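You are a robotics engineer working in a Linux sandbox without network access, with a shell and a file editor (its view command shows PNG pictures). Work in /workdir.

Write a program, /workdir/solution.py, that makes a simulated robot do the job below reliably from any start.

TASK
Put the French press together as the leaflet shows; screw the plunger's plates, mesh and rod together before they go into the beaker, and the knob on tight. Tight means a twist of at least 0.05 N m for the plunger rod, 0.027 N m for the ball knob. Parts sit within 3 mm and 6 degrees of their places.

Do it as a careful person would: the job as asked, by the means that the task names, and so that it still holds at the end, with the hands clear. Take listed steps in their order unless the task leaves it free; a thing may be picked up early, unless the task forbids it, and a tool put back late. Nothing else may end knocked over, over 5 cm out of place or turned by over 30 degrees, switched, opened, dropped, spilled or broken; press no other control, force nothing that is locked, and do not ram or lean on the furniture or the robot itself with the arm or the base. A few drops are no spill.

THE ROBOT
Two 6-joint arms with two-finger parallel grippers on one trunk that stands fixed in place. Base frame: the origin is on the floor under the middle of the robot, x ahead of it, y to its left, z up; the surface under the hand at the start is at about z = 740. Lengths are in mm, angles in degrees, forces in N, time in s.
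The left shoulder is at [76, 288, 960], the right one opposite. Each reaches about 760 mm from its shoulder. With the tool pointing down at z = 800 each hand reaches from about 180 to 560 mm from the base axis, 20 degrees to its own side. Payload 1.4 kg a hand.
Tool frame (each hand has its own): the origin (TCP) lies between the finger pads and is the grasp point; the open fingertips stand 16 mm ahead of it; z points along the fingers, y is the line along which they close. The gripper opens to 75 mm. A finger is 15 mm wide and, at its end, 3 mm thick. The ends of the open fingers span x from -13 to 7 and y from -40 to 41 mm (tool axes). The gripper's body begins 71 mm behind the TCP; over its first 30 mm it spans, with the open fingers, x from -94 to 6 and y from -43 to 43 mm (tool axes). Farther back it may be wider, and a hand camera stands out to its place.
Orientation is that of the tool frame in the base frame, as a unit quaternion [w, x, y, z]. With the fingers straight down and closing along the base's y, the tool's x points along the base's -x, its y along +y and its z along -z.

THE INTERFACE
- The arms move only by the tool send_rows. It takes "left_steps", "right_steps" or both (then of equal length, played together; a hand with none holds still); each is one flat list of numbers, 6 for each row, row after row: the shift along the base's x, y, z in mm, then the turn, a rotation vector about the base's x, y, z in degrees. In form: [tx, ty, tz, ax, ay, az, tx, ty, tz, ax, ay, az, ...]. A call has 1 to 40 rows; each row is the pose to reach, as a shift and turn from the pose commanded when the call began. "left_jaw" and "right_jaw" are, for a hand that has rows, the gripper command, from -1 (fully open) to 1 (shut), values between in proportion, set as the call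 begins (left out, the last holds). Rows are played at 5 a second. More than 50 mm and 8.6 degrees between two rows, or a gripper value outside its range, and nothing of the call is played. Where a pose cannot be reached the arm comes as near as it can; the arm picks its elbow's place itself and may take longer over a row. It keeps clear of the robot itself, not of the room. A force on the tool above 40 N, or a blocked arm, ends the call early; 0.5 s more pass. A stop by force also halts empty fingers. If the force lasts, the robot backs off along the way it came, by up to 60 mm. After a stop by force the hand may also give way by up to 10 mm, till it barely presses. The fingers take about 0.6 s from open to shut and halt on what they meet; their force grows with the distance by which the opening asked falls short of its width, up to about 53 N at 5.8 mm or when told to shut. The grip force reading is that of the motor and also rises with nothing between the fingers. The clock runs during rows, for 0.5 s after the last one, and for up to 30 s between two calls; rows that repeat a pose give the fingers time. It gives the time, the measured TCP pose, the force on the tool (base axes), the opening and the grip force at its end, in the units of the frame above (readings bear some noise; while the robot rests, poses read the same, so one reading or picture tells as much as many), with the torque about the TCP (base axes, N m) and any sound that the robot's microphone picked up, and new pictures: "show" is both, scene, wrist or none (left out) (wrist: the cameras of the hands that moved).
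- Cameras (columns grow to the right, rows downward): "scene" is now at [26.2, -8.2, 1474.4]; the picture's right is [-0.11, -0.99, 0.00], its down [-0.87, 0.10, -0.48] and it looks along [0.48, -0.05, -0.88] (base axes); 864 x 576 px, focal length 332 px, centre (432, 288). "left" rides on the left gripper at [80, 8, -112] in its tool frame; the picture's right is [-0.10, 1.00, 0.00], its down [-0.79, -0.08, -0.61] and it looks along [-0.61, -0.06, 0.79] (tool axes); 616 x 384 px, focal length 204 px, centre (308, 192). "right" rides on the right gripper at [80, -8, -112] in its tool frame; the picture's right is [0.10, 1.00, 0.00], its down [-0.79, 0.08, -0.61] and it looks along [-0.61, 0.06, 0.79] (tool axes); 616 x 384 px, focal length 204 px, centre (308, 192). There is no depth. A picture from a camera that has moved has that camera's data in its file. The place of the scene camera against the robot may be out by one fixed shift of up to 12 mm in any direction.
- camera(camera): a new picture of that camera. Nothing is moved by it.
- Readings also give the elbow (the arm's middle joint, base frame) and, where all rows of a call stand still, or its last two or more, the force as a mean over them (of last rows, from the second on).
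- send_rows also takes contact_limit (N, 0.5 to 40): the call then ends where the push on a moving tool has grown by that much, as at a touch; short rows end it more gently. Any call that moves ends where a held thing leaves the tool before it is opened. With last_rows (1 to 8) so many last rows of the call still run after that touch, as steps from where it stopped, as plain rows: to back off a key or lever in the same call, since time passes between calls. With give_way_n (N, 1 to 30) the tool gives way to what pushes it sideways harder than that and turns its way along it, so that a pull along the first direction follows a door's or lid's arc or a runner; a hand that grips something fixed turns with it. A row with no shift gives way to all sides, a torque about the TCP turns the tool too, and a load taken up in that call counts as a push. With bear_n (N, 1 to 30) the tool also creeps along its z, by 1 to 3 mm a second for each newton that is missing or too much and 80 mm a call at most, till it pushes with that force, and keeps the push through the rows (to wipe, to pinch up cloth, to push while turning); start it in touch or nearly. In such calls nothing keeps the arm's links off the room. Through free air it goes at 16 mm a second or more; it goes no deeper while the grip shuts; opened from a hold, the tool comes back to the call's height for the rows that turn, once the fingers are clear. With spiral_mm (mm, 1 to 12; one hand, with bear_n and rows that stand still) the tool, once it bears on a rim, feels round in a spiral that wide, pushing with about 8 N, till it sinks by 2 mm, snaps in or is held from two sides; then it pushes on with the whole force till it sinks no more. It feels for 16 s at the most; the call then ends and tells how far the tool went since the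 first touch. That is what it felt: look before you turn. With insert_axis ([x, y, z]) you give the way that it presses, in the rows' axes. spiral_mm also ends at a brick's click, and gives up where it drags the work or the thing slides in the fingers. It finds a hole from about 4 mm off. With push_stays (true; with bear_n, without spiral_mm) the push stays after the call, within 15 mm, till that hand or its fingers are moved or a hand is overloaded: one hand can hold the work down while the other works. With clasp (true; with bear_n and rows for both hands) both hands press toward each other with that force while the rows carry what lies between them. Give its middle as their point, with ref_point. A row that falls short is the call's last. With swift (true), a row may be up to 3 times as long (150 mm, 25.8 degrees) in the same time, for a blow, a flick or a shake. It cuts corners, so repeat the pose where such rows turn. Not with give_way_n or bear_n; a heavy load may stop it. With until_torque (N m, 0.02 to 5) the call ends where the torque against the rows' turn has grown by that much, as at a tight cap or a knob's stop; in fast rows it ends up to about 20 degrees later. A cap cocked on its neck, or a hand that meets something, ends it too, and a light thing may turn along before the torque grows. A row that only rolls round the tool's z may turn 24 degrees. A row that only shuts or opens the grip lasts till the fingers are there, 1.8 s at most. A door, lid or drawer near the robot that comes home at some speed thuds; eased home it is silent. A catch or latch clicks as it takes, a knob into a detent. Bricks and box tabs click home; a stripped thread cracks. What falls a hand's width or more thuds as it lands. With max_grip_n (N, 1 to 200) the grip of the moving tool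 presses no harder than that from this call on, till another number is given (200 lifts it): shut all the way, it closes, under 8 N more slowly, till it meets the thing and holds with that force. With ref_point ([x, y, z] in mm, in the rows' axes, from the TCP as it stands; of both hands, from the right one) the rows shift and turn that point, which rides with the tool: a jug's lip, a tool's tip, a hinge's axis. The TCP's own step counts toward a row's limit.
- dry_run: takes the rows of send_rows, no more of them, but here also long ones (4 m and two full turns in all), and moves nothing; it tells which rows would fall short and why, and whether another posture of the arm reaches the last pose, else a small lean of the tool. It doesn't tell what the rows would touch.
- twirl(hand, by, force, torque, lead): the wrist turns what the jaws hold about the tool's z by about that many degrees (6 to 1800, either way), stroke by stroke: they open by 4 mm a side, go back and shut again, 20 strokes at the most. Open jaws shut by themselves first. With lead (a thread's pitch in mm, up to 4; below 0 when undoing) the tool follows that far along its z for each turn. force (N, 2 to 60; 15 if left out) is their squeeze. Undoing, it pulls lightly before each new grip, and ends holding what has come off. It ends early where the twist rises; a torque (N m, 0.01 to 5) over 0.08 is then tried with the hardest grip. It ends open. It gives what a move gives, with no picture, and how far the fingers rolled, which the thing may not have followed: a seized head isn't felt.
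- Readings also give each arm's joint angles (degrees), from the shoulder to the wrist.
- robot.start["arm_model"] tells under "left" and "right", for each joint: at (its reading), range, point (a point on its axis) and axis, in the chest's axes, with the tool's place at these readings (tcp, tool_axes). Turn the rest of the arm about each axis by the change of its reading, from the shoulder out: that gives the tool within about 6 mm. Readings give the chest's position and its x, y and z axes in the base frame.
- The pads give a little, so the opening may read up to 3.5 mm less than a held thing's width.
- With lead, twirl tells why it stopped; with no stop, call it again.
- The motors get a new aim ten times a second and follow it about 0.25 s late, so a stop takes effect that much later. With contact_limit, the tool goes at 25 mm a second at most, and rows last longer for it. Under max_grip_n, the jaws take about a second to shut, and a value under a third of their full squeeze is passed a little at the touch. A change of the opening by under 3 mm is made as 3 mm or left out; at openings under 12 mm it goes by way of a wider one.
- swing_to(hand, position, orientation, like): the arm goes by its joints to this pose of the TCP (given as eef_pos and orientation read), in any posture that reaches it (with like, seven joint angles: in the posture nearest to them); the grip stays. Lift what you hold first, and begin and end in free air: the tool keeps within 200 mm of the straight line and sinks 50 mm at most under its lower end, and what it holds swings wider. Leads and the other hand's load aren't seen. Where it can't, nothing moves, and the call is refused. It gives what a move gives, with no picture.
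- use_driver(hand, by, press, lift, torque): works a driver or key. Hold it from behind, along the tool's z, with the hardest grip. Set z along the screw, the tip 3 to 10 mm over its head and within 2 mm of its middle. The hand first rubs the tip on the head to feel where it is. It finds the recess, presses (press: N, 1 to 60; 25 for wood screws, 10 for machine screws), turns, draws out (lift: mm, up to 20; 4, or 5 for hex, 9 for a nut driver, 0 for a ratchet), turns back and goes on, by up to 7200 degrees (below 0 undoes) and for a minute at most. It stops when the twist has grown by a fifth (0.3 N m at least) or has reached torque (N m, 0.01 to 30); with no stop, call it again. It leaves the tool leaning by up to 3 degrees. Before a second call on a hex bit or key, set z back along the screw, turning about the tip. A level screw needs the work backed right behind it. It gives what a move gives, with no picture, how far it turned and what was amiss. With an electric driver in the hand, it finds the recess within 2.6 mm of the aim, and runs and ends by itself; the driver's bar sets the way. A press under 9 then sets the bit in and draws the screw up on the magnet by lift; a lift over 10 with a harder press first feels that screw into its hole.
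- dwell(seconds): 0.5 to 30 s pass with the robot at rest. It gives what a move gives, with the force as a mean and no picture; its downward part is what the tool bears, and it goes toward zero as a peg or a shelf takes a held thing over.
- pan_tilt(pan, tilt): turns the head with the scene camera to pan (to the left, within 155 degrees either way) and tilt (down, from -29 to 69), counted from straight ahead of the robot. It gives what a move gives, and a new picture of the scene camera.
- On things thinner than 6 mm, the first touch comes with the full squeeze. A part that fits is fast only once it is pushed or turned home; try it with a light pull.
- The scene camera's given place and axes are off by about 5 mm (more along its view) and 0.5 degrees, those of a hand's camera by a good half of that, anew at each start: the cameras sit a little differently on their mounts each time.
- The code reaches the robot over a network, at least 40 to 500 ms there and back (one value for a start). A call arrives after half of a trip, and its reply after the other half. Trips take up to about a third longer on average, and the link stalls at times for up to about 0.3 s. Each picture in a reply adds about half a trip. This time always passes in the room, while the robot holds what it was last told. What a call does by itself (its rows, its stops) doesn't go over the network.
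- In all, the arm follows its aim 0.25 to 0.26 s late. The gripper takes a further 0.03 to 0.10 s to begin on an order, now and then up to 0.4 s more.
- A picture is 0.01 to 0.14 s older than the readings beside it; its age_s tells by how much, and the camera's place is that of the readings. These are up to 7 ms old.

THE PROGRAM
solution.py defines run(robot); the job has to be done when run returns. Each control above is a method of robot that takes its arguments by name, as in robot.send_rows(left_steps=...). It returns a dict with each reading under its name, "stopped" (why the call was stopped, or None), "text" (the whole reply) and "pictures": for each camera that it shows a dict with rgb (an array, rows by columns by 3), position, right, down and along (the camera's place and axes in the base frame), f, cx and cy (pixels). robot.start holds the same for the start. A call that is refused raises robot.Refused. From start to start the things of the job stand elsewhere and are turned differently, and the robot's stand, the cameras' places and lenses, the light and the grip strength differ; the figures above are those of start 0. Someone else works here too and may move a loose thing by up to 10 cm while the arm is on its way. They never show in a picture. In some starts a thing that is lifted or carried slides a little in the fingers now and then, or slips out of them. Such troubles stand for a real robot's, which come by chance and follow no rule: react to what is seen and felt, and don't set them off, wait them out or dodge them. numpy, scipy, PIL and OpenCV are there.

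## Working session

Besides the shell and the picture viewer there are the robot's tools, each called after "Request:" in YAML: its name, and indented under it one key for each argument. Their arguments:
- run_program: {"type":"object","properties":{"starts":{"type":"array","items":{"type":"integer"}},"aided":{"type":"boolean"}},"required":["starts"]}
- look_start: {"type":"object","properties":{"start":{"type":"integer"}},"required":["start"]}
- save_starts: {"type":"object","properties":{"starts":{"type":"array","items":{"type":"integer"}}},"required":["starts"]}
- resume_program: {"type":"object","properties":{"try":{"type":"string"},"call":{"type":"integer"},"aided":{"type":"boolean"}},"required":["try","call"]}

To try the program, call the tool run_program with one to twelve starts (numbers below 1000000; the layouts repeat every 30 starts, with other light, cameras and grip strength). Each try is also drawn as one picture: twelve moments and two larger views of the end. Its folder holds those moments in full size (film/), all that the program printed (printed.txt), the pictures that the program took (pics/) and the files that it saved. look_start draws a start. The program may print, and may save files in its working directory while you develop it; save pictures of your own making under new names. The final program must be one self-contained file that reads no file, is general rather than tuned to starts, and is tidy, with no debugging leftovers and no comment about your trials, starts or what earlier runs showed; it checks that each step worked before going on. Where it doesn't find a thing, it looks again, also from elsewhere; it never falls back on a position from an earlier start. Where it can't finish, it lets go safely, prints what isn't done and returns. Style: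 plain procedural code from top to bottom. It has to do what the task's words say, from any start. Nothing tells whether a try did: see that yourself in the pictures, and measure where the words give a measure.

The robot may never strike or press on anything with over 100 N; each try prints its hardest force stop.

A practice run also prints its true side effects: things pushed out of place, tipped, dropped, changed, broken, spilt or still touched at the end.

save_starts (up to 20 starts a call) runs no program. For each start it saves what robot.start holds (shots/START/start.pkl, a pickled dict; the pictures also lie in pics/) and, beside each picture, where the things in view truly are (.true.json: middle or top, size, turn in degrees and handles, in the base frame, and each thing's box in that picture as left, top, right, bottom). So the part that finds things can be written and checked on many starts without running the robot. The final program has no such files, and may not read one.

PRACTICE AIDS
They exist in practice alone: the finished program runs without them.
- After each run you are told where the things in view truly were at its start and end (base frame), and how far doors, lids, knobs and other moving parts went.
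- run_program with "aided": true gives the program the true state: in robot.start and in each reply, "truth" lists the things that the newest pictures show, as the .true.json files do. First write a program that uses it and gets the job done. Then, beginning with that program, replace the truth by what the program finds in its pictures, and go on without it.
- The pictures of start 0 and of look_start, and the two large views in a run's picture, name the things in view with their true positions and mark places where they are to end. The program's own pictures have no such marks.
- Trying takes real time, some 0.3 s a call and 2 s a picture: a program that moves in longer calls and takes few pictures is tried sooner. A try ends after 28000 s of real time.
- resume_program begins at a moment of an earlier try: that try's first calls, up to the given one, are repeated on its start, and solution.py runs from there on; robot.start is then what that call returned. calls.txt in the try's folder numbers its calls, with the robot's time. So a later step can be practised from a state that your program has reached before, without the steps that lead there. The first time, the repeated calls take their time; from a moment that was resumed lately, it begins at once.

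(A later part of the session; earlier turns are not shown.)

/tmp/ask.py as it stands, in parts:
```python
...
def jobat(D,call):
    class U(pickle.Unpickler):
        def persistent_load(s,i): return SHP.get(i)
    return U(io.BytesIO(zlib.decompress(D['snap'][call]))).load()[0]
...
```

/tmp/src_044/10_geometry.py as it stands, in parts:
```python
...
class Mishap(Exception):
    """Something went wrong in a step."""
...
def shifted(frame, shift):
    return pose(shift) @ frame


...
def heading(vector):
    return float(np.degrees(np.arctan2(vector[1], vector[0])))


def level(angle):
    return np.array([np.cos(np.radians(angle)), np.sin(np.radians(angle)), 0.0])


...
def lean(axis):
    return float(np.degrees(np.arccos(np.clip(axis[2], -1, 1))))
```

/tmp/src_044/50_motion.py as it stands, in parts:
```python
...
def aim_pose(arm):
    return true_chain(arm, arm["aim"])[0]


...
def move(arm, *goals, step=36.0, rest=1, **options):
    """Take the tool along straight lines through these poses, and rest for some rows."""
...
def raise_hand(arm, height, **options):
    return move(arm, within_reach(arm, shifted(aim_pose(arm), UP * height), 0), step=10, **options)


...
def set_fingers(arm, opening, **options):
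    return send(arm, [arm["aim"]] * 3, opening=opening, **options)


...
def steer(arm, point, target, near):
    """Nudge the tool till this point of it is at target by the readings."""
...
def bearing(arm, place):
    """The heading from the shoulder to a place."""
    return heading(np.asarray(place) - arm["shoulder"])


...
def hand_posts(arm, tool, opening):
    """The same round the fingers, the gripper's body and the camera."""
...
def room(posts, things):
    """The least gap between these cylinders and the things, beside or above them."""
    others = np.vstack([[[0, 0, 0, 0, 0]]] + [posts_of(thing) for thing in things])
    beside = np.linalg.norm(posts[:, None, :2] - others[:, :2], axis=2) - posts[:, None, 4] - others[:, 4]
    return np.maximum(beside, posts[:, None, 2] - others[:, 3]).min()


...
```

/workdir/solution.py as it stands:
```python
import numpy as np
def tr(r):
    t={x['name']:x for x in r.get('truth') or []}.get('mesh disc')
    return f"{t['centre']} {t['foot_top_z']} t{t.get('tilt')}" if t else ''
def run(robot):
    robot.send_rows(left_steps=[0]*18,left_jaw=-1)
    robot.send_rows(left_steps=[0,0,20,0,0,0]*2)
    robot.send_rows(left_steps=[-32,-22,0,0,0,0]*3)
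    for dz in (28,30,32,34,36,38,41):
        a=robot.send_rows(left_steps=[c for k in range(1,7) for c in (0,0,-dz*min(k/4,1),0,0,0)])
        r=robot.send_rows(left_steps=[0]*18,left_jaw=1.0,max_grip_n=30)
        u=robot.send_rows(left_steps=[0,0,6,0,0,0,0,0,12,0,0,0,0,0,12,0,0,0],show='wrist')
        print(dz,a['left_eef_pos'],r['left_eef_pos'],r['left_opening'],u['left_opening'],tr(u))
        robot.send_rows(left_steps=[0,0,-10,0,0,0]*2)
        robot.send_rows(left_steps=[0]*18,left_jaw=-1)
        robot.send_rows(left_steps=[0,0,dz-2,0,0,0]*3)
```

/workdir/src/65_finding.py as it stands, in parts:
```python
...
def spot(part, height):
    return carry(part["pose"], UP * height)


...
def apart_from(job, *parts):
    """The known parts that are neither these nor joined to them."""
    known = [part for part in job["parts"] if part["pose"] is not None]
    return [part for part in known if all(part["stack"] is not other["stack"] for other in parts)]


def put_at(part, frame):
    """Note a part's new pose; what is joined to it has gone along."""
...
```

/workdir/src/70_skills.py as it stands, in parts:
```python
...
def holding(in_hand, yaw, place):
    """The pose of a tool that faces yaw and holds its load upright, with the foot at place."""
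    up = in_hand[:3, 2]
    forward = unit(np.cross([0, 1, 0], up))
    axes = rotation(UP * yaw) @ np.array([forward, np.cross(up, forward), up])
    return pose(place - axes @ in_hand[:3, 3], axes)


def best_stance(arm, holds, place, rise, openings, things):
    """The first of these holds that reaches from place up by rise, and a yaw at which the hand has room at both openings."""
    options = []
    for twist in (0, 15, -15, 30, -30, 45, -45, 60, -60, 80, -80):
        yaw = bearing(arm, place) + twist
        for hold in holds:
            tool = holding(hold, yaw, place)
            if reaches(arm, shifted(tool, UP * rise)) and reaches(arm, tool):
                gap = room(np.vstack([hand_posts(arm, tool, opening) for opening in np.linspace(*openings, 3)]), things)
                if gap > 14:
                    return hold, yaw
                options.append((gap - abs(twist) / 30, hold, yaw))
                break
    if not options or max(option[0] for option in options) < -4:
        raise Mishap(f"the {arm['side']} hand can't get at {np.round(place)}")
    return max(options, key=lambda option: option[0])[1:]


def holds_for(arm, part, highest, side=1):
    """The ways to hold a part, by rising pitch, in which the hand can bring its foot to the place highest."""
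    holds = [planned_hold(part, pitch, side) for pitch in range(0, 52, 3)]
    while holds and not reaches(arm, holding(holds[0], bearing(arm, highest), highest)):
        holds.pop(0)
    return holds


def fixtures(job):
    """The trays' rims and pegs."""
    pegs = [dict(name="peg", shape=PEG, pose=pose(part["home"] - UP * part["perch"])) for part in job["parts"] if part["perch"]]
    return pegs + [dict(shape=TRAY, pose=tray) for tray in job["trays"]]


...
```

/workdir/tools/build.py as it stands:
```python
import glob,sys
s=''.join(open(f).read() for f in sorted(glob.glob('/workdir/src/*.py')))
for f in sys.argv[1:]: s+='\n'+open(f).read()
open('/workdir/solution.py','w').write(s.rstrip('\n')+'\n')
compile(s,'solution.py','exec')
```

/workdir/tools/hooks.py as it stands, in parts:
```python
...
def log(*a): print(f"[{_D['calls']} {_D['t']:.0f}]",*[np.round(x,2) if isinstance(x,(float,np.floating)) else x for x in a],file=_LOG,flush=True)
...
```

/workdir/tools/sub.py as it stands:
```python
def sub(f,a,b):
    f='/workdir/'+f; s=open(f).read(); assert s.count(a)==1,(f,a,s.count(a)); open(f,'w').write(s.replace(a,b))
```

```bash
cd /workdir; cat > exp/flat.py <<'EOF'
_DONE=set()
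_plain_bring=bring
def bring(job,arm,*a,**k):
    load=arm['load']; n=load['name']; rng=np.random.default_rng(int(abs(job['robot'].start['left_eef_pos'][0])*100)+len(n))
    first=n not in _DONE; _DONE.add(n)
    if first and (n=='mesh' or n=='spring plate' and rng.random()<0.6):
        to=heading(job['trays'][1][:3,3]-load['home'])+rng.uniform(-12,12)
        place=load['home']+rng.uniform(41,56)*level(to)+UP*9
        move(arm,shifted(aim_pose(arm),(place-spot(load,0))*[1,1,0]))
        steer(arm,load['in_hand'][:3,3],place,1.5)
        log('DROP at',place); set_fingers(arm,66); raise_hand(arm,30)
        raise Mishap('forced drop')
    return _plain_bring(job,arm,*a,**k)
_plain_grip_at=grip_at
def grip_at(arm,part,guide,*a):
    if part['turns']>3 and ('w',part['name']) not in _DONE:
        _DONE.add(('w',part['name'])); put_at(part,shifted(part['pose'],35*level(arm['joints'][0]*1000)))
        raise Mishap('forced loss')
    return _plain_grip_at(arm,part,guide,*a)
_plain_work_place=work_place
def work_place(job,part,arms):
    p=_plain_work_place(job,part,arms)
    return p+[25*(p[0]>325),0,0]
EOF
python3 tools/build.py exp/flat.py tools/hooks.py
```

```text
(no output)
```

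Request:
run_program:
  starts: [221,251,226,214,208,202,203,207]
  aided: true

```text
start 221: the program ran to its end; ended at 1575 s after 824 calls; force stops 0; side effects: none; picture: runs/050_start221/film.png
truly, at the start (base frame, mm): copper frame middle [606.0, -9.0, 789.0], turned -118.0 degrees; glass beaker middle [598.0, -303.0, 806.0], turned -90.0 degrees; bottom plate middle [492.0, 289.0, 759.0], turned -88.0 degrees; mesh disc middle [582.0, 291.0, 757.0], turned -88.0 degrees; spring plate middle [585.0, 201.0, 759.0], turned -88.0 degrees; strainer collar middle [598.0, -207.0, 756.0], turned -90.0 degrees; copper lid middle [502.0, -303.0, 757.0], turned -90.0 degrees; plunger rod middle [495.0, 199.0, 821.0], turned -88.0 degrees; ball knob middle [502.0, -207.0, 757.0], turned -90.0 degrees; red napkin middle [511.0, -576.0, 756.0], its own corners [[476.0, -549.0, 741.0], [523.0, -497.0, 752.0], [609.0, -544.0, 766.0], [449.0, -671.0, 741.0]], 32% lying open; teal tray middle [550.0, -255.0, 747.0], turned -90.0 degrees; blue tray middle [538.0, 245.0, 752.0], turned -88.0 degrees
truly, at the end (base frame, mm): copper frame middle [390.0, -21.0, 789.0], turned -151.0 degrees; glass beaker middle [408.0, -11.0, 812.0], turned -58.0 degrees; bottom plate middle [408.0, -10.0, 769.0], turned -114.0 degrees; mesh disc middle [408.0, -11.0, 765.0], turned -93.0 degrees; spring plate middle [409.0, -10.0, 769.0], turned -176.0 degrees; strainer collar middle [407.0, -10.0, 871.0], turned -52.0 degrees; copper lid middle [407.0, -10.0, 890.0], turned -22.0 degrees; plunger rod middle [408.0, -10.0, 849.0], turned -122.0 degrees; ball knob middle [408.0, -10.0, 930.0], turned -158.0 degrees; red napkin middle [511.0, -576.0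, 756.0], its own corners [[476.0, -549.0, 741.0], [523.0, -497.0, 752.0], [609.0, -544.0, 766.0], [449.0, -671.0, 741.0]], 32% lying open; teal tray middle [550.0, -255.0, 747.0], turned -90.0 degrees; blue tray middle [538.0, 245.0, 752.0], turned -89.0 degrees
forced drop
forced drop
forced loss
forced loss
The French press is together.

start 251: the program ran to its end; ended at 1691 s after 762 calls; force stops 0; side effects: none; picture: runs/050_start251/film.png
truly, at the start (base frame, mm): copper frame middle [606.0, -9.0, 789.0], turned -118.0 degrees; glass beaker middle [598.0, -303.0, 806.0], turned -90.0 degrees; bottom plate middle [492.0, 289.0, 759.0], turned -88.0 degrees; mesh disc middle [582.0, 291.0, 757.0], turned -88.0 degrees; spring plate middle [585.0, 201.0, 759.0], turned -88.0 degrees; strainer collar middle [598.0, -207.0, 756.0], turned -90.0 degrees; copper lid middle [502.0, -303.0, 757.0], turned -90.0 degrees; plunger rod middle [495.0, 199.0, 821.0], turned -88.0 degrees; ball knob middle [502.0, -207.0, 757.0], turned -90.0 degrees; red napkin middle [511.0, -576.0, 756.0], its own corners [[476.0, -549.0, 741.0], [523.0, -497.0, 752.0], [609.0, -544.0, 766.0], [449.0, -671.0, 741.0]], 32% lying open; teal tray middle [550.0, -255.0, 747.0], turned -90.0 degrees; blue tray middle [538.0, 245.0, 752.0], turned -88.0 degrees
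truly, at the end (base frame, mm): copper frame middle [389.0, -28.0, 789.0], turned -146.0 degrees; glass beaker middle [406.0, -17.0, 812.0], turned -55.0 degrees; bottom plate middle [405.0, -18.0, 769.0], turned -108.0 degrees; mesh disc middle [405.0, -17.0, 765.0], turned -79.0 degrees; spring plate middle [405.0, -18.0, 769.0], turned -172.0 degrees; strainer collar middle [406.0, -17.0, 871.0], turned -67.0 degrees; copper lid middle [405.0, -18.0, 890.0], turned -52.0 degrees; plunger rod middle [405.0, -18.0, 849.0], turned -117.0 degrees; ball knob middle [405.0, -18.0, 930.0], turned -158.0 degrees; red napkin middle [511.0, -576.0, 756.0], its own corners [[476.0, -549.0, 741.0], [523.0, -497.0, 752.0], [609.0, -544.0, 766.0], [449.0, -671.0, 741.0]], 32% lying open; teal tray middle [550.0, -255.0, 747.0], turned -90.0 degrees; blue tray middle [536.0, 245.0, 752.0], turned -88.0 degrees
forced drop
forced drop
forced loss
forced loss
The French press is together.

start 226: the program ran to its end; ended at 1428 s after 736 calls; force stops 0; side effects: none; picture: runs/050_start226/film.png
truly, at the start (base frame, mm): copper frame middle [568.0, 74.0, 789.0], turned 113.0 degrees; glass beaker middle [569.0, -238.0, 806.0], turned -92.0 degrees; bottom plate middle [475.0, 342.0, 759.0], turned -92.0 degrees; mesh disc middle [565.0, 339.0, 757.0], turned -92.0 degrees; spring plate middle [562.0, 249.0, 759.0], turned -92.0 degrees; strainer collar middle [572.0, -143.0, 756.0], turned -92.0 degrees; copper lid middle [473.0, -235.0, 757.0], turned -92.0 degrees; plunger rod middle [472.0, 252.0, 821.0], turned -92.0 degrees; ball knob middle [476.0, -140.0, 757.0], turned -92.0 degrees; red napkin middle [461.0, -526.0, 756.0], its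 own corners [[426.0, -499.0, 741.0], [473.0, -447.0, 752.0], [559.0, -495.0, 766.0], [399.0, -622.0, 741.0]], 32% lying open; teal tray middle [522.0, -189.0, 747.0], turned -92.0 degrees; blue tray middle [519.0, 295.0, 752.0], turned -92.0 degrees
truly, at the end (base frame, mm): copper frame middle [361.0, 2.0, 789.0], turned 98.0 degrees; glass beaker middle [363.0, -20.0, 812.0], turned -64.0 degrees; bottom plate middle [362.0, -21.0, 769.0], turned -125.0 degrees; mesh disc middle [363.0, -21.0, 765.0], turned -86.0 degrees; spring plate middle [362.0, -21.0, 769.0], turned -85.0 degrees; strainer collar middle [362.0, -21.0, 871.0], turned -68.0 degrees; copper lid middle [361.0, -21.0, 890.0], turned -44.0 degrees; plunger rod middle [362.0, -21.0, 849.0], turned -133.0 degrees; ball knob middle [362.0, -21.0, 930.0], turned -171.0 degrees; red napkin middle [461.0, -526.0, 756.0], its own corners [[426.0, -499.0, 741.0], [473.0, -447.0, 752.0], [559.0, -495.0, 766.0], [399.0, -622.0, 741.0]], 32% lying open; blue tray middle [518.0, 295.0, 752.0], turned -92.0 degrees; teal tray middle [522.0, -189.0, 747.0], turned -92.0 degrees
forced drop
forced drop
forced loss
forced loss
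The French press is together.

start 214: the program ran to its end; ended at 279 s after 148 calls; force stops 0; side effects: none; picture: runs/050_start214/film.png
truly, at the start (base frame, mm): copper frame middle [570.0, 16.0, 789.0], turned -14.0 degrees; glass beaker middle [576.0, -262.0, 806.0], turned -98.0 degrees; bottom plate middle [432.0, 341.0, 759.0], turned -90.0 degrees; mesh disc middle [522.0, 342.0, 757.0], turned -90.0 degrees; spring plate middle [522.0, 252.0, 759.0], turned -90.0 degrees; strainer collar middle [590.0, -167.0, 756.0], turned -98.0 degrees; copper lid middle [481.0, -248.0, 757.0], turned -98.0 degrees; plunger rod middle [432.0, 251.0, 821.0], turned -90.0 degrees; ball knob middle [495.0, -153.0, 757.0], turned -98.0 degrees; red napkin middle [461.0, -526.0, 756.0], its own corners [[426.0, -499.0, 741.0], [473.0, -447.0, 752.0], [559.0, -495.0, 766.0], [399.0, -622.0, 741.0]], 32% lying open; blue tray middle [477.0, 296.0, 752.0], turned -90.0 degrees; teal tray middle [536.0, -207.0, 747.0], turned -98.0 degrees
truly, at the end (base frame, mm): copper frame middle [388.0, -24.0, 789.0], turned -14.0 degrees; glass beaker middle [367.0, -19.0, 812.0], turned -60.0 degrees; bottom plate middle [432.0, 340.0, 759.0], turned -90.0 degrees; mesh disc middle [489.0, 303.0, 745.0], turned -88.0 degrees; spring plate middle [523.0, 250.0, 759.0], turned -87.0 degrees; strainer collar middle [590.0, -167.0, 756.0], turned -98.0 degrees; copper lid middle [481.0, -248.0, 757.0], turned -98.0 degrees; plunger rod middle [433.0, 250.0, 821.0], turned -90.0 degrees; ball knob middle [495.0, -153.0, 757.0], turned -98.0 degrees; red napkin middle [461.0, -526.0, 756.0], its own corners [[426.0, -499.0, 741.0], [473.0, -447.0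, 752.0], [559.0, -495.0, 766.0], [399.0, -622.0, 741.0]], 32% lying open; blue tray middle [477.0, 296.0, 752.0], turned -90.0 degrees; teal tray middle [536.0, -207.0, 747.0], turned -98.0 degrees
forced drop
the left hand can't get at [490. 303. 744.]
the left hand can't get at [490. 303. 744.]
the left hand can't get at [490. 303. 744.]
Not done: the mesh on the bottom plate; the spring plate on the mesh; the rod on the stud; screwing the rod tight; the plunger in the beaker; the collar in the beaker; the lid on the collar; the knob on the rod; screwing the knob tight

start 208: the program ran to its end; ended at 303 s after 166 calls; force stops 0; side effects: none; picture: runs/050_start208/film.png
truly, at the start (base frame, mm): copper frame middle [578.0, -28.0, 789.0], turned -58.0 degrees; glass beaker middle [589.0, -285.0, 806.0], turned -86.0 degrees; bottom plate middle [473.0, 291.0, 759.0], turned -90.0 degrees; mesh disc middle [563.0, 290.0, 757.0], turned -90.0 degrees; spring plate middle [562.0, 200.0, 759.0], turned -90.0 degrees; strainer collar middle [583.0, -189.0, 756.0], turned -86.0 degrees; copper lid middle [493.0, -291.0, 757.0], turned -86.0 degrees; plunger rod middle [472.0, 201.0, 821.0], turned -90.0 degrees; ball knob middle [487.0, -195.0, 757.0], turned -86.0 degrees; red napkin middle [511.0, -576.0, 756.0], its own corners [[476.0, -549.0, 741.0], [523.0, -497.0, 752.0], [609.0, -544.0, 766.0], [449.0, -671.0, 741.0]], 32% lying open; blue tray middle [518.0, 245.0, 752.0], turned -90.0 degrees; teal tray middle [538.0, -240.0, 747.0], turned -86.0 degrees
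truly, at the end (base frame, mm): copper frame middle [424.0, -48.0, 789.0], turned -57.0 degrees; glass beaker middle [412.0, -30.0, 812.0], turned -50.0 degrees; bottom plate middle [473.0, 290.0, 759.0], turned -90.0 degrees; mesh disc middle [529.0, 260.0, 745.0], turned -90.0 degrees; spring plate middle [562.0, 200.0, 759.0], turned -90.0 degrees; strainer collar middle [583.0, -189.0, 756.0], turned -86.0 degrees; copper lid middle [493.0, -291.0, 757.0], turned -86.0 degrees; plunger rod middle [472.0, 200.0, 821.0], turned -90.0 degrees; ball knob middle [487.0, -195.0, 757.0], turned -86.0 degrees; red napkin middle [511.0, -576.0, 756.0], its own corners [[476.0, -549.0, 741.0], [523.0, -497.0, 752.0], [609.0, -544.0, 766.0], [449.0, -671.0, 741.0]], 32% lying open; blue tray middle [518.0, 245.0, 752.0], turned -90.0 degrees; teal tray middle [538.0, -240.0, 747.0], turned -86.0 degrees
forced drop
the left hand can't get at [530. 262. 744.]
the left hand can't get at [530. 262. 744.]
the left hand can't get at [530. 262. 744.]
Not done: the mesh on the bottom plate; the spring plate on the mesh; the rod on the stud; screwing the rod tight; the plunger in the beaker; the collar in the beaker; the lid on the collar; the knob on the rod; screwing the knob tight

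start 202: the program ran to its end; ended at 1387 s after 718 calls; force stops 0; side effects: none; picture: runs/050_start202/film.png
truly, at the start (base frame, mm): copper frame middle [384.0, -141.0, 789.0], turned 159.0 degrees; glass beaker middle [426.0, -401.0, 806.0], turned -83.0 degrees; bottom plate middle [355.0, 190.0, 759.0], turned -90.0 degrees; mesh disc middle [445.0, 190.0, 757.0], turned -90.0 degrees; spring plate middle [445.0, 100.0, 759.0], turned -90.0 degrees; strainer collar middle [414.0, -305.0, 756.0], turned -83.0 degrees; copper lid middle [330.0, -412.0, 757.0], turned -83.0 degrees; plunger rod middle [355.0, 100.0, 821.0], turned -90.0 degrees; ball knob middle [319.0, -317.0, 757.0], turned -83.0 degrees; teal tray middle [372.0, -359.0, 747.0], turned -83.0 degrees; blue tray middle [400.0, 145.0, 752.0], turned -90.0 degrees
truly, at the end (base frame, mm): copper frame middle [284.0, -23.0, 789.0], turned -175.0 degrees; glass beaker middle [305.0, -22.0, 812.0], turned -23.0 degrees; mesh disc middle [304.0, -23.0, 765.0], turned -113.0 degrees; spring plate middle [305.0, -23.0, 769.0], turned -98.0 degrees; strainer collar middle [305.0, -23.0, 871.0], turned -42.0 degrees; copper lid middle [305.0, -24.0, 890.0], turned -21.0 degrees; plunger rod middle [305.0, -24.0, 849.0], turned -139.0 degrees; ball knob middle [305.0, -24.0, 930.0], turned -132.0 degrees; teal tray middle [372.0, -359.0, 747.0], turned -83.0 degrees; red napkin middle [361.0, -676.0, 756.0], its own corners [[326.0, -649.0, 741.0], [373.0, -597.0, 752.0], [459.0, -645.0, 766.0], [299.0, -772.0, 741.0]], 32% lying open; blue tray middle [400.0, 146.0, 752.0], turned -90.0 degrees
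forced drop
forced loss
forced loss
The French press is together.

start 203: the program ran to its end; ended at 299 s after 164 calls; force stops 0; side effects: none; picture: runs/050_start203/film.png
truly, at the start (base frame, mm): copper frame middle [469.0, -3.0, 789.0], turned 134.0 degrees; glass beaker middle [517.0, -351.0, 806.0], turned -92.0 degrees; bottom plate middle [405.0, 240.0, 759.0], turned -90.0 degrees; mesh disc middle [495.0, 240.0, 757.0], turned -90.0 degrees; spring plate middle [495.0, 150.0, 759.0], turned -90.0 degrees; strainer collar middle [520.0, -255.0, 756.0], turned -92.0 degrees; copper lid middle [421.0, -347.0, 757.0], turned -92.0 degrees; plunger rod middle [405.0, 150.0, 821.0], turned -90.0 degrees; ball knob middle [424.0, -251.0, 757.0], turned -92.0 degrees; teal tray middle [470.0, -301.0, 747.0], turned -92.0 degrees; blue tray middle [450.0, 195.0, 752.0], turned -90.0 degrees
truly, at the end (base frame, mm): copper frame middle [284.0, -14.0, 789.0], turned 155.0 degrees; glass beaker middle [303.0, -24.0, 812.0], turned -37.0 degrees; bottom plate middle [405.0, 240.0, 759.0], turned -90.0 degrees; mesh disc middle [466.0, 198.0, 745.0], turned -79.0 degrees; spring plate middle [496.0, 150.0, 759.0], turned -88.0 degrees; strainer collar middle [520.0, -255.0, 756.0], turned -92.0 degrees; copper lid middle [421.0, -347.0, 757.0], turned -92.0 degrees; plunger rod middle [405.0, 150.0, 821.0], turned -90.0 degrees; ball knob middle [424.0, -251.0, 757.0], turned -92.0 degrees; red napkin middle [411.0, -626.0, 756.0], its own corners [[376.0, -599.0, 741.0], [423.0, -547.0, 752.0], [509.0, -594.0, 766.0], [349.0, -721.0, 741.0]], 32% lying open; teal tray middle [470.0, -301.0, 747.0], turned -92.0 degrees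; blue tray middle [450.0, 195.0, 752.0], turned -90.0 degrees
forced drop
the left hand can't get at [465. 201. 744.]
the left hand can't get at [465. 201. 744.]
the left hand can't get at [465. 201. 744.]
Not done: the mesh on the bottom plate; the spring plate on the mesh; the rod on the stud; screwing the rod tight; the plunger in the beaker; the collar in the beaker; the lid on the collar; the knob on the rod; screwing the knob tight

start 207: the program ran to its end; ended at 1409 s after 719 calls; force stops 0; side effects: none; picture: runs/050_start207/film.png
truly, at the start (base frame, mm): copper frame middle [531.0, 45.0, 789.0], turned 81.0 degrees; glass beaker middle [426.0, -315.0, 806.0], turned -114.0 degrees; bottom plate middle [405.0, 290.0, 759.0], turned -90.0 degrees; mesh disc middle [495.0, 290.0, 757.0], turned -90.0 degrees; spring plate middle [495.0, 200.0, 759.0], turned -90.0 degrees; strainer collar middle [465.0, -227.0, 756.0], turned -114.0 degrees; copper lid middle [338.0, -276.0, 757.0], turned -114.0 degrees; plunger rod middle [405.0, 200.0, 821.0], turned -90.0 degrees; ball knob middle [377.0, -188.0, 757.0], turned -114.0 degrees; teal tray middle [401.0, -252.0, 747.0], turned -114.0 degrees; blue tray middle [450.0, 245.0, 752.0], turned -90.0 degrees
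truly, at the end (base frame, mm): copper frame middle [310.0, 1.0, 789.0], turned 69.0 degrees; glass beaker middle [302.0, -19.0, 812.0], turned -69.0 degrees; mesh disc middle [301.0, -20.0, 765.0], turned -106.0 degrees; spring plate middle [302.0, -20.0, 769.0], turned 173.0 degrees; strainer collar middle [301.0, -20.0, 871.0], turned -82.0 degrees; copper lid middle [301.0, -21.0, 890.0], turned -73.0 degrees; plunger rod middle [302.0, -21.0, 849.0], turned -133.0 degrees; ball knob middle [302.0, -21.0, 930.0], turned -180.0 degrees; red napkin middle [411.0, -576.0, 756.0], its own corners [[376.0, -549.0, 741.0], [423.0, -497.0, 752.0], [509.0, -545.0, 766.0], [349.0, -672.0, 741.0]], 32% lying open; teal tray middle [401.0, -252.0, 747.0], turned -114.0 degrees; blue tray middle [449.0, 246.0, 752.0], turned -90.0 degrees
forced drop
forced drop
forced loss
forced loss
The French press is together.
```

```bash
cd /workdir; tools/T 050; cat > /tmp/g.py <<'EOF'
__name__='x'; exec(open('/tmp/ask.py').read())
for s in (214,208,203):
    D=load(f'050_start{s}'); job=jobat(D,max(D['snap'])); arm=job['left']; p=job['mesh']
    things=apart_from(job,p)+fixtures(job); hold=holds_for(arm,p,spot(job['bottom plate'],55))[0]
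    for op in (75,64):
        print(s,op,'pitch',round(lean(-hold[:3,2])),[ (tw,round(room(np.vstack([hand_posts(arm,holding(hold,bearing(arm,spot(p,0))+tw,spot(p,0)),o) for o in (51,op)]),things))) for tw in range(-90,91,15)])
EOF
python3 /tmp/g.py; grep -h -A14 "find mesh True" runs/050_start226/log.txt | tail -16 | cut -c1-170
```

```text
202: !stack_mesh rod:3 !screw_rod | R 11>-2r15>-8r14>-11 kno:3 !screw_knob | K 22>7F>7r7>7r4
203: S-fra S-mes !stack_mesh !stack_mesh !stack_mesh !stack_mesh 
207: !stack_mesh !stack_spring_plate rod:3 !screw_rod | R 16>-2>-5r8>-7r4 rod:2 kno:3 !screw_knob | K -33>-46r13>-47r4>-47r3
208: S-mes !stack_mesh !stack_mesh !stack_mesh !stack_mesh 
214: !stack_mesh !stack_mesh !stack_mesh !stack_mesh 
221: S-mes !stack_mesh S-mes !stack_spring_plate rod:3 !screw_rod | R 13>0r13>-6r9>-8r6 lid:2 kno:6 !screw_knob | K -20>-36r12>-37r5>-36r4
226: !stack_mesh !stack_spring_plate rod:3 !screw_rod | R 11>2r8>-1r5>-7r15 kno:3 !screw_knob | K -22>-38F>-37r4>-38r4
251: !stack_mesh S-mes !stack_spring_plate rod:3 !screw_rod | R 17>0r14>-6r9>-9r12 kno:3 !screw_knob | K -23>-41r14>-41r4>-41r4
214 75 pitch 0 [(-90, -16), (-75, -8), (-60, -4), (-45, -9), (-30, -7), (-15, -7), (0, -5), (15, -7), (30, -12), (45, -23), (60, -14), (75, -12), (90, -4)]
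214 64 pitch 0 [(-90, -16), (-75, -8), (-60, -1), (-45, -7), (-30, -7), (-15, -7), (0, -5), (15, -5), (30, -8), (45, -23), (60, -14), (75, -8), (90, -2)]
208 75 pitch 0 [(-90, -18), (-75, -8), (-60, -9), (-45, -16), (-30, -7), (-15, -7), (0, -5), (15, -5), (30, -5), (45, -17), (60, -30), (75, -17), (90, -15)]
208 64 pitch 0 [(-90, -18), (-75, -8), (-60, -7), (-45, -11), (-30, -7), (-15, -7), (0, -2), (15, -5), (30, -5), (45, -17), (60, -30), (75, -13), (90, -11)]
203 75 pitch 0 [(-90, -11), (-75, -19), (-60, -5), (-45, -6), (-30, -7), (-15, -7), (0, -7), (15, -5), (30, -10), (45, -17), (60, -21), (75, -10), (90, -7)]
203 64 pitch 0 [(-90, -11), (-75, -19), (-60, -5), (-45, -3), (-30, -5), (-15, -7), (0, -6), (15, -5), (30, -7), (45, -13), (60, -21), (75, -8), (90, -2)]
--
[151 272] find mesh True 0.83 [46, 47] [527.7 302.4 744. ] | 526 303 744 t0 y-92
[154 278] RECOVER False 
[154 278] best_stance pitch 3 twist -15
[155 282]   v48 stand mesh [529.4 303.6 744. ] m 0.83 72  y 0 dz 2.6 | 526 303 744 t0 y-92
[156 284]   v49 stand mesh [530.1 303.6 744. ] m 0.72 87  y 0 dz 2.0 | 526 303 744 t0 y-92
[165 292]   v50 stand mesh [530. 304. 744.] m 0.7 97  y 0 dz -0.6 | 526 303 744 t0 y-92
[166 295]   v51 held mesh [528.9 303.7 744. ] m 0.65 77  in [ 0.8 -0.3 17.1] [-4.2  0.3] lean 0.1 op 48.1 | 527 301 744 t0 y-87
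[168 298]   v52 held mesh [522.8 303.3 757.2] m 0.68 77  in [ 0.8 -0.3 17.2] [-4.5  0.3] lean 1.8 op 48.1 | 521 301 756 t1 y-87
[168 298] take mesh  
[168 298] best_stance pitch 4 twist 15
[169 301]   v53 held mesh [505.5 351.7 797.3] m 0.66 77  in [ 0.8 -0.3 16.9] [-4.5  0.4] lean 0.4 op 48.1 | 504 348 797 t0 y-53
[169 301]   v53 stand bottom plate [477.6 345.1 744. ] m 0.84 159  y 88 dz 1.2 | 475 341 744 t0 y-92
[171 304]   v54 held mesh [478.  346.3 785.5] m 0.54 77  in [ 0.8 -0.3 17. ] [-4.5  0.3] lean 0.2 op 48.1 | 476 344 784 t0 y-52
[171 304]   v54 stand bottom plate [478.1 344.1 744. ] m 0.76 80  y 88 dz 1.2 | 475 341 744 t0 y-92
[176 308]   v55 held mesh [478.  344.1 780.6] m 0.63 76  in [ 0.6 -0.3 14.6] [-3.9  0.3] lean 0.9 op 48.1 | 476 342 778 t1 y-52
```

```bash
cd /workdir; python3 - <<'EOF'
exec(open('tools/sub.py').read())
sub('src/70_skills.py','for option in options) < -4:','for option in options) < -10:')
EOF
echo "STEPS=[STEPS[0],STEPS[3],STEPS[4]]" > exp/short.py; python3 tools/build.py exp/flat.py exp/short.py tools/hooks.py
```

```text
(no output)
```

Request:
run_program:
  starts: [214,208,203,204,205]
  aided: true

```text
start 214: the program ran to its end; ended at 561 s after 455 calls; force stops 0; side effects: none; picture: runs/051_start214/film.png
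truly, at the start (base frame, mm): copper frame middle [570.0, 16.0, 789.0], turned -14.0 degrees; glass beaker middle [576.0, -262.0, 806.0], turned -98.0 degrees; bottom plate middle [432.0, 341.0, 759.0], turned -90.0 degrees; mesh disc middle [522.0, 342.0, 757.0], turned -90.0 degrees; spring plate middle [522.0, 252.0, 759.0], turned -90.0 degrees; strainer collar middle [590.0, -167.0, 756.0], turned -98.0 degrees; copper lid middle [481.0, -248.0, 757.0], turned -98.0 degrees; plunger rod middle [432.0, 251.0, 821.0], turned -90.0 degrees; ball knob middle [495.0, -153.0, 757.0], turned -98.0 degrees; red napkin middle [461.0, -526.0, 756.0], its own corners [[426.0, -499.0, 741.0], [473.0, -447.0, 752.0], [559.0, -495.0, 766.0], [399.0, -622.0, 741.0]], 32% lying open; blue tray middle [477.0, 296.0, 752.0], turned -90.0 degrees; teal tray middle [536.0, -207.0, 747.0], turned -98.0 degrees
truly, at the end (base frame, mm): copper frame middle [570.0, 16.0, 789.0], turned -14.0 degrees; glass beaker middle [576.0, -262.0, 806.0], turned -98.0 degrees; bottom plate middle [445.0, 345.0, 759.0], turned -89.0 degrees; mesh disc middle [445.0, 344.0, 755.0], turned -69.0 degrees; spring plate middle [480.0, 352.0, 755.0], turned -46.0 degrees; strainer collar middle [590.0, -167.0, 756.0], turned -98.0 degrees; copper lid middle [481.0, -248.0, 757.0], turned -98.0 degrees; plunger rod middle [433.0, 251.0, 821.0], turned -90.0 degrees; ball knob middle [495.0, -153.0, 757.0], turned -98.0 degrees; red napkin middle [461.0, -526.0, 756.0], its own corners [[426.0, -499.0, 741.0], [473.0, -447.0, 752.0], [559.0, -495.0, 766.0], [399.0, -622.0, 741.0]], 32% lying open; blue tray middle [478.0, 297.0, 752.0], turned -90.0 degrees; teal tray middle [536.0, -207.0,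 747.0], turned -98.0 degrees
forced drop
the spring plate doesn't go onto the mesh
The French press is together.

start 208: the program ran to its end; ended at 857 s after 228 calls; force stops 0; side effects: none; picture: runs/051_start208/film.png
truly, at the start (base frame, mm): copper frame middle [578.0, -28.0, 789.0], turned -58.0 degrees; glass beaker middle [589.0, -285.0, 806.0], turned -86.0 degrees; bottom plate middle [473.0, 291.0, 759.0], turned -90.0 degrees; mesh disc middle [563.0, 290.0, 757.0], turned -90.0 degrees; spring plate middle [562.0, 200.0, 759.0], turned -90.0 degrees; strainer collar middle [583.0, -189.0, 756.0], turned -86.0 degrees; copper lid middle [493.0, -291.0, 757.0], turned -86.0 degrees; plunger rod middle [472.0, 201.0, 821.0], turned -90.0 degrees; ball knob middle [487.0, -195.0, 757.0], turned -86.0 degrees; red napkin middle [511.0, -576.0, 756.0], its own corners [[476.0, -549.0, 741.0], [523.0, -497.0, 752.0], [609.0, -544.0, 766.0], [449.0, -671.0, 741.0]], 32% lying open; blue tray middle [518.0, 245.0, 752.0], turned -90.0 degrees; teal tray middle [538.0, -240.0, 747.0], turned -86.0 degrees
truly, at the end (base frame, mm): copper frame middle [578.0, -28.0, 789.0], turned -58.0 degrees; glass beaker middle [589.0, -285.0, 806.0], turned -86.0 degrees; bottom plate middle [471.0, 291.0, 759.0], turned -90.0 degrees; mesh disc middle [470.0, 291.0, 755.0], turned -96.0 degrees; spring plate middle [559.0, 220.0, 769.0], turned -132.0 degrees; strainer collar middle [583.0, -189.0, 756.0], turned -86.0 degrees; copper lid middle [493.0, -291.0, 757.0], turned -86.0 degrees; plunger rod middle [472.0, 202.0, 821.0], turned -90.0 degrees; ball knob middle [487.0, -195.0, 757.0], turned -86.0 degrees; red napkin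 middle [511.0, -576.0, 756.0], its own corners [[476.0, -549.0, 741.0], [523.0, -497.0, 752.0], [609.0, -544.0, 766.0], [449.0, -671.0, 741.0]], 32% lying open; blue tray middle [517.0, 247.0, 752.0], turned -90.0 degrees; teal tray middle [538.0, -240.0, 747.0], turned -86.0 degrees
forced drop
the spring plate is not to be seen, or not the right way up
the spring plate is not to be seen, or not the right way up
the spring plate is not to be seen, or not the right way up
the spring plate is not to be seen, or not the right way up
Not done: the spring plate on the mesh

start 203: the program ran to its end; ended at 658 s after 201 calls; force stops 0; side effects: none; picture: runs/051_start203/film.png
truly, at the start (base frame, mm): copper frame middle [469.0, -3.0, 789.0], turned 134.0 degrees; glass beaker middle [517.0, -351.0, 806.0], turned -92.0 degrees; bottom plate middle [405.0, 240.0, 759.0], turned -90.0 degrees; mesh disc middle [495.0, 240.0, 757.0], turned -90.0 degrees; spring plate middle [495.0, 150.0, 759.0], turned -90.0 degrees; strainer collar middle [520.0, -255.0, 756.0], turned -92.0 degrees; copper lid middle [421.0, -347.0, 757.0], turned -92.0 degrees; plunger rod middle [405.0, 150.0, 821.0], turned -90.0 degrees; ball knob middle [424.0, -251.0, 757.0], turned -92.0 degrees; teal tray middle [470.0, -301.0, 747.0], turned -92.0 degrees; blue tray middle [450.0, 195.0, 752.0], turned -90.0 degrees
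truly, at the end (base frame, mm): copper frame middle [469.0, -3.0, 789.0], turned 134.0 degrees; glass beaker middle [517.0, -351.0, 806.0], turned -92.0 degrees; bottom plate middle [406.0, 237.0, 759.0], turned -90.0 degrees; mesh disc middle [406.0, 238.0, 755.0], turned -66.0 degrees; spring plate middle [394.0, 243.0, 782.0], turned -175.0 degrees; strainer collar middle [520.0, -255.0, 756.0], turned -92.0 degrees; copper lid middle [421.0, -347.0, 757.0], turned -92.0 degrees; plunger rod middle [405.0, 150.0, 821.0], turned -90.0 degrees; ball knob middle [424.0, -251.0, 757.0], turned -92.0 degrees; red napkin middle [411.0, -626.0, 756.0], its own corners [[376.0, -599.0, 741.0], [423.0, -547.0, 752.0], [509.0, -594.0, 766.0], [349.0, -721.0, 741.0]], 32% lying open; teal tray middle [470.0, -301.0, 747.0], turned -92.0 degrees; blue tray middle [450.0, 195.0, 752.0], turned -90.0 degrees
forced drop
the left arm was stopped: stopped in row 2 (left hand): the held thing left the tool; the commanded pose is now the measured one
the spring plate is not to be seen, or not the right way up
the spring plate is not to be seen, or not the right way up
the spring plate is not to be seen, or not the right way up
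the spring plate is not to be seen, or not the right way up
Not done: the spring plate on the mesh

start 204: the program ran to its end; ended at 352 s after 214 calls; force stops 0; side effects: none; picture: runs/051_start204/film.png
truly, at the start (base frame, mm): copper frame middle [474.0, 27.0, 789.0], turned -151.0 degrees; glass beaker middle [555.0, -303.0, 806.0], turned -86.0 degrees; bottom plate middle [455.0, 290.0, 759.0], turned -90.0 degrees; mesh disc middle [545.0, 290.0, 757.0], turned -90.0 degrees; spring plate middle [545.0, 200.0, 759.0], turned -90.0 degrees; strainer collar middle [548.0, -208.0, 756.0], turned -86.0 degrees; copper lid middle [459.0, -311.0, 757.0], turned -86.0 degrees; plunger rod middle [455.0, 200.0, 821.0], turned -90.0 degrees; ball knob middle [452.0, -215.0, 757.0], turned -86.0 degrees; red napkin middle [461.0, -576.0, 756.0], its own corners [[426.0, -549.0, 741.0], [473.0, -497.0, 752.0], [559.0, -544.0, 766.0], [399.0, -671.0, 741.0]], 32% lying open; blue tray middle [500.0, 245.0, 752.0], turned -90.0 degrees; teal tray middle [503.0, -259.0, 747.0], turned -86.0 degrees
truly, at the end (base frame, mm): copper frame middle [474.0, 27.0, 789.0], turned -151.0 degrees; glass beaker middle [555.0, -303.0, 806.0], turned -86.0 degrees; bottom plate middle [454.0, 290.0, 759.0], turned -90.0 degrees; mesh disc middle [455.0, 289.0, 755.0], turned -73.0 degrees; spring plate middle [455.0, 289.0, 759.0], turned -33.0 degrees; strainer collar middle [548.0, -208.0, 756.0], turned -86.0 degrees; copper lid middle [459.0, -311.0, 757.0], turned -86.0 degrees; plunger rod middle [455.0, 200.0, 821.0], turned -90.0 degrees; ball knob middle [452.0, -215.0, 757.0], turned -86.0 degrees; red napkin middle [461.0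, -576.0, 756.0], its own corners [[426.0, -549.0, 741.0], [473.0, -497.0, 752.0], [559.0, -544.0, 766.0], [399.0, -671.0, 741.0]], 32% lying open; teal tray middle [503.0, -259.0, 747.0], turned -86.0 degrees; blue tray middle [500.0, 245.0, 752.0], turned -90.0 degrees
forced drop
forced drop
The French press is together.

start 205: the program ran to its end; ended at 959 s after 600 calls; force stops 0; side effects: none; picture: runs/051_start205/film.png
truly, at the start (base frame, mm): copper frame middle [427.0, -74.0, 789.0], turned 151.0 degrees; glass beaker middle [463.0, -334.0, 806.0], turned -90.0 degrees; bottom plate middle [355.0, 240.0, 759.0], turned -90.0 degrees; mesh disc middle [445.0, 240.0, 757.0], turned -90.0 degrees; spring plate middle [445.0, 150.0, 759.0], turned -90.0 degrees; strainer collar middle [463.0, -238.0, 756.0], turned -90.0 degrees; copper lid middle [367.0, -334.0, 757.0], turned -90.0 degrees; plunger rod middle [355.0, 150.0, 821.0], turned -90.0 degrees; ball knob middle [367.0, -238.0, 757.0], turned -90.0 degrees; teal tray middle [415.0, -286.0, 747.0], turned -90.0 degrees; blue tray middle [400.0, 195.0, 752.0], turned -90.0 degrees; leaflet middle [646.0, -67.0, 873.0], turned -92.0 degrees
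truly, at the end (base frame, mm): copper frame middle [427.0, -74.0, 789.0], turned 151.0 degrees; glass beaker middle [463.0, -334.0, 806.0], turned -90.0 degrees; bottom plate middle [366.0, 244.0, 759.0], turned -90.0 degrees; mesh disc middle [367.0, 244.0, 755.0], turned -68.0 degrees; spring plate middle [367.0, 244.0, 759.0], turned -85.0 degrees; strainer collar middle [463.0, -238.0, 756.0], turned -90.0 degrees; copper lid middle [367.0, -334.0, 757.0], turned -90.0 degrees; plunger rod middle [355.0, 151.0, 821.0], turned -90.0 degrees; ball knob middle [367.0, -238.0, 757.0], turned -90.0 degrees; red napkin middle [361.0, -626.0, 756.0], its own corners [[326.0, -599.0, 741.0], [373.0, -547.0, 752.0], [459.0, -594.0, 766.0], [299.0, -721.0, 741.0]], 32% lying open; teal tray middle [415.0, -286.0, 747.0], turned -90.0 degrees; blue tray middle [400.0, 196.0, 752.0], turned -90.0 degrees
forced drop
the spring plate doesn't go onto the mesh
The French press is together.
```

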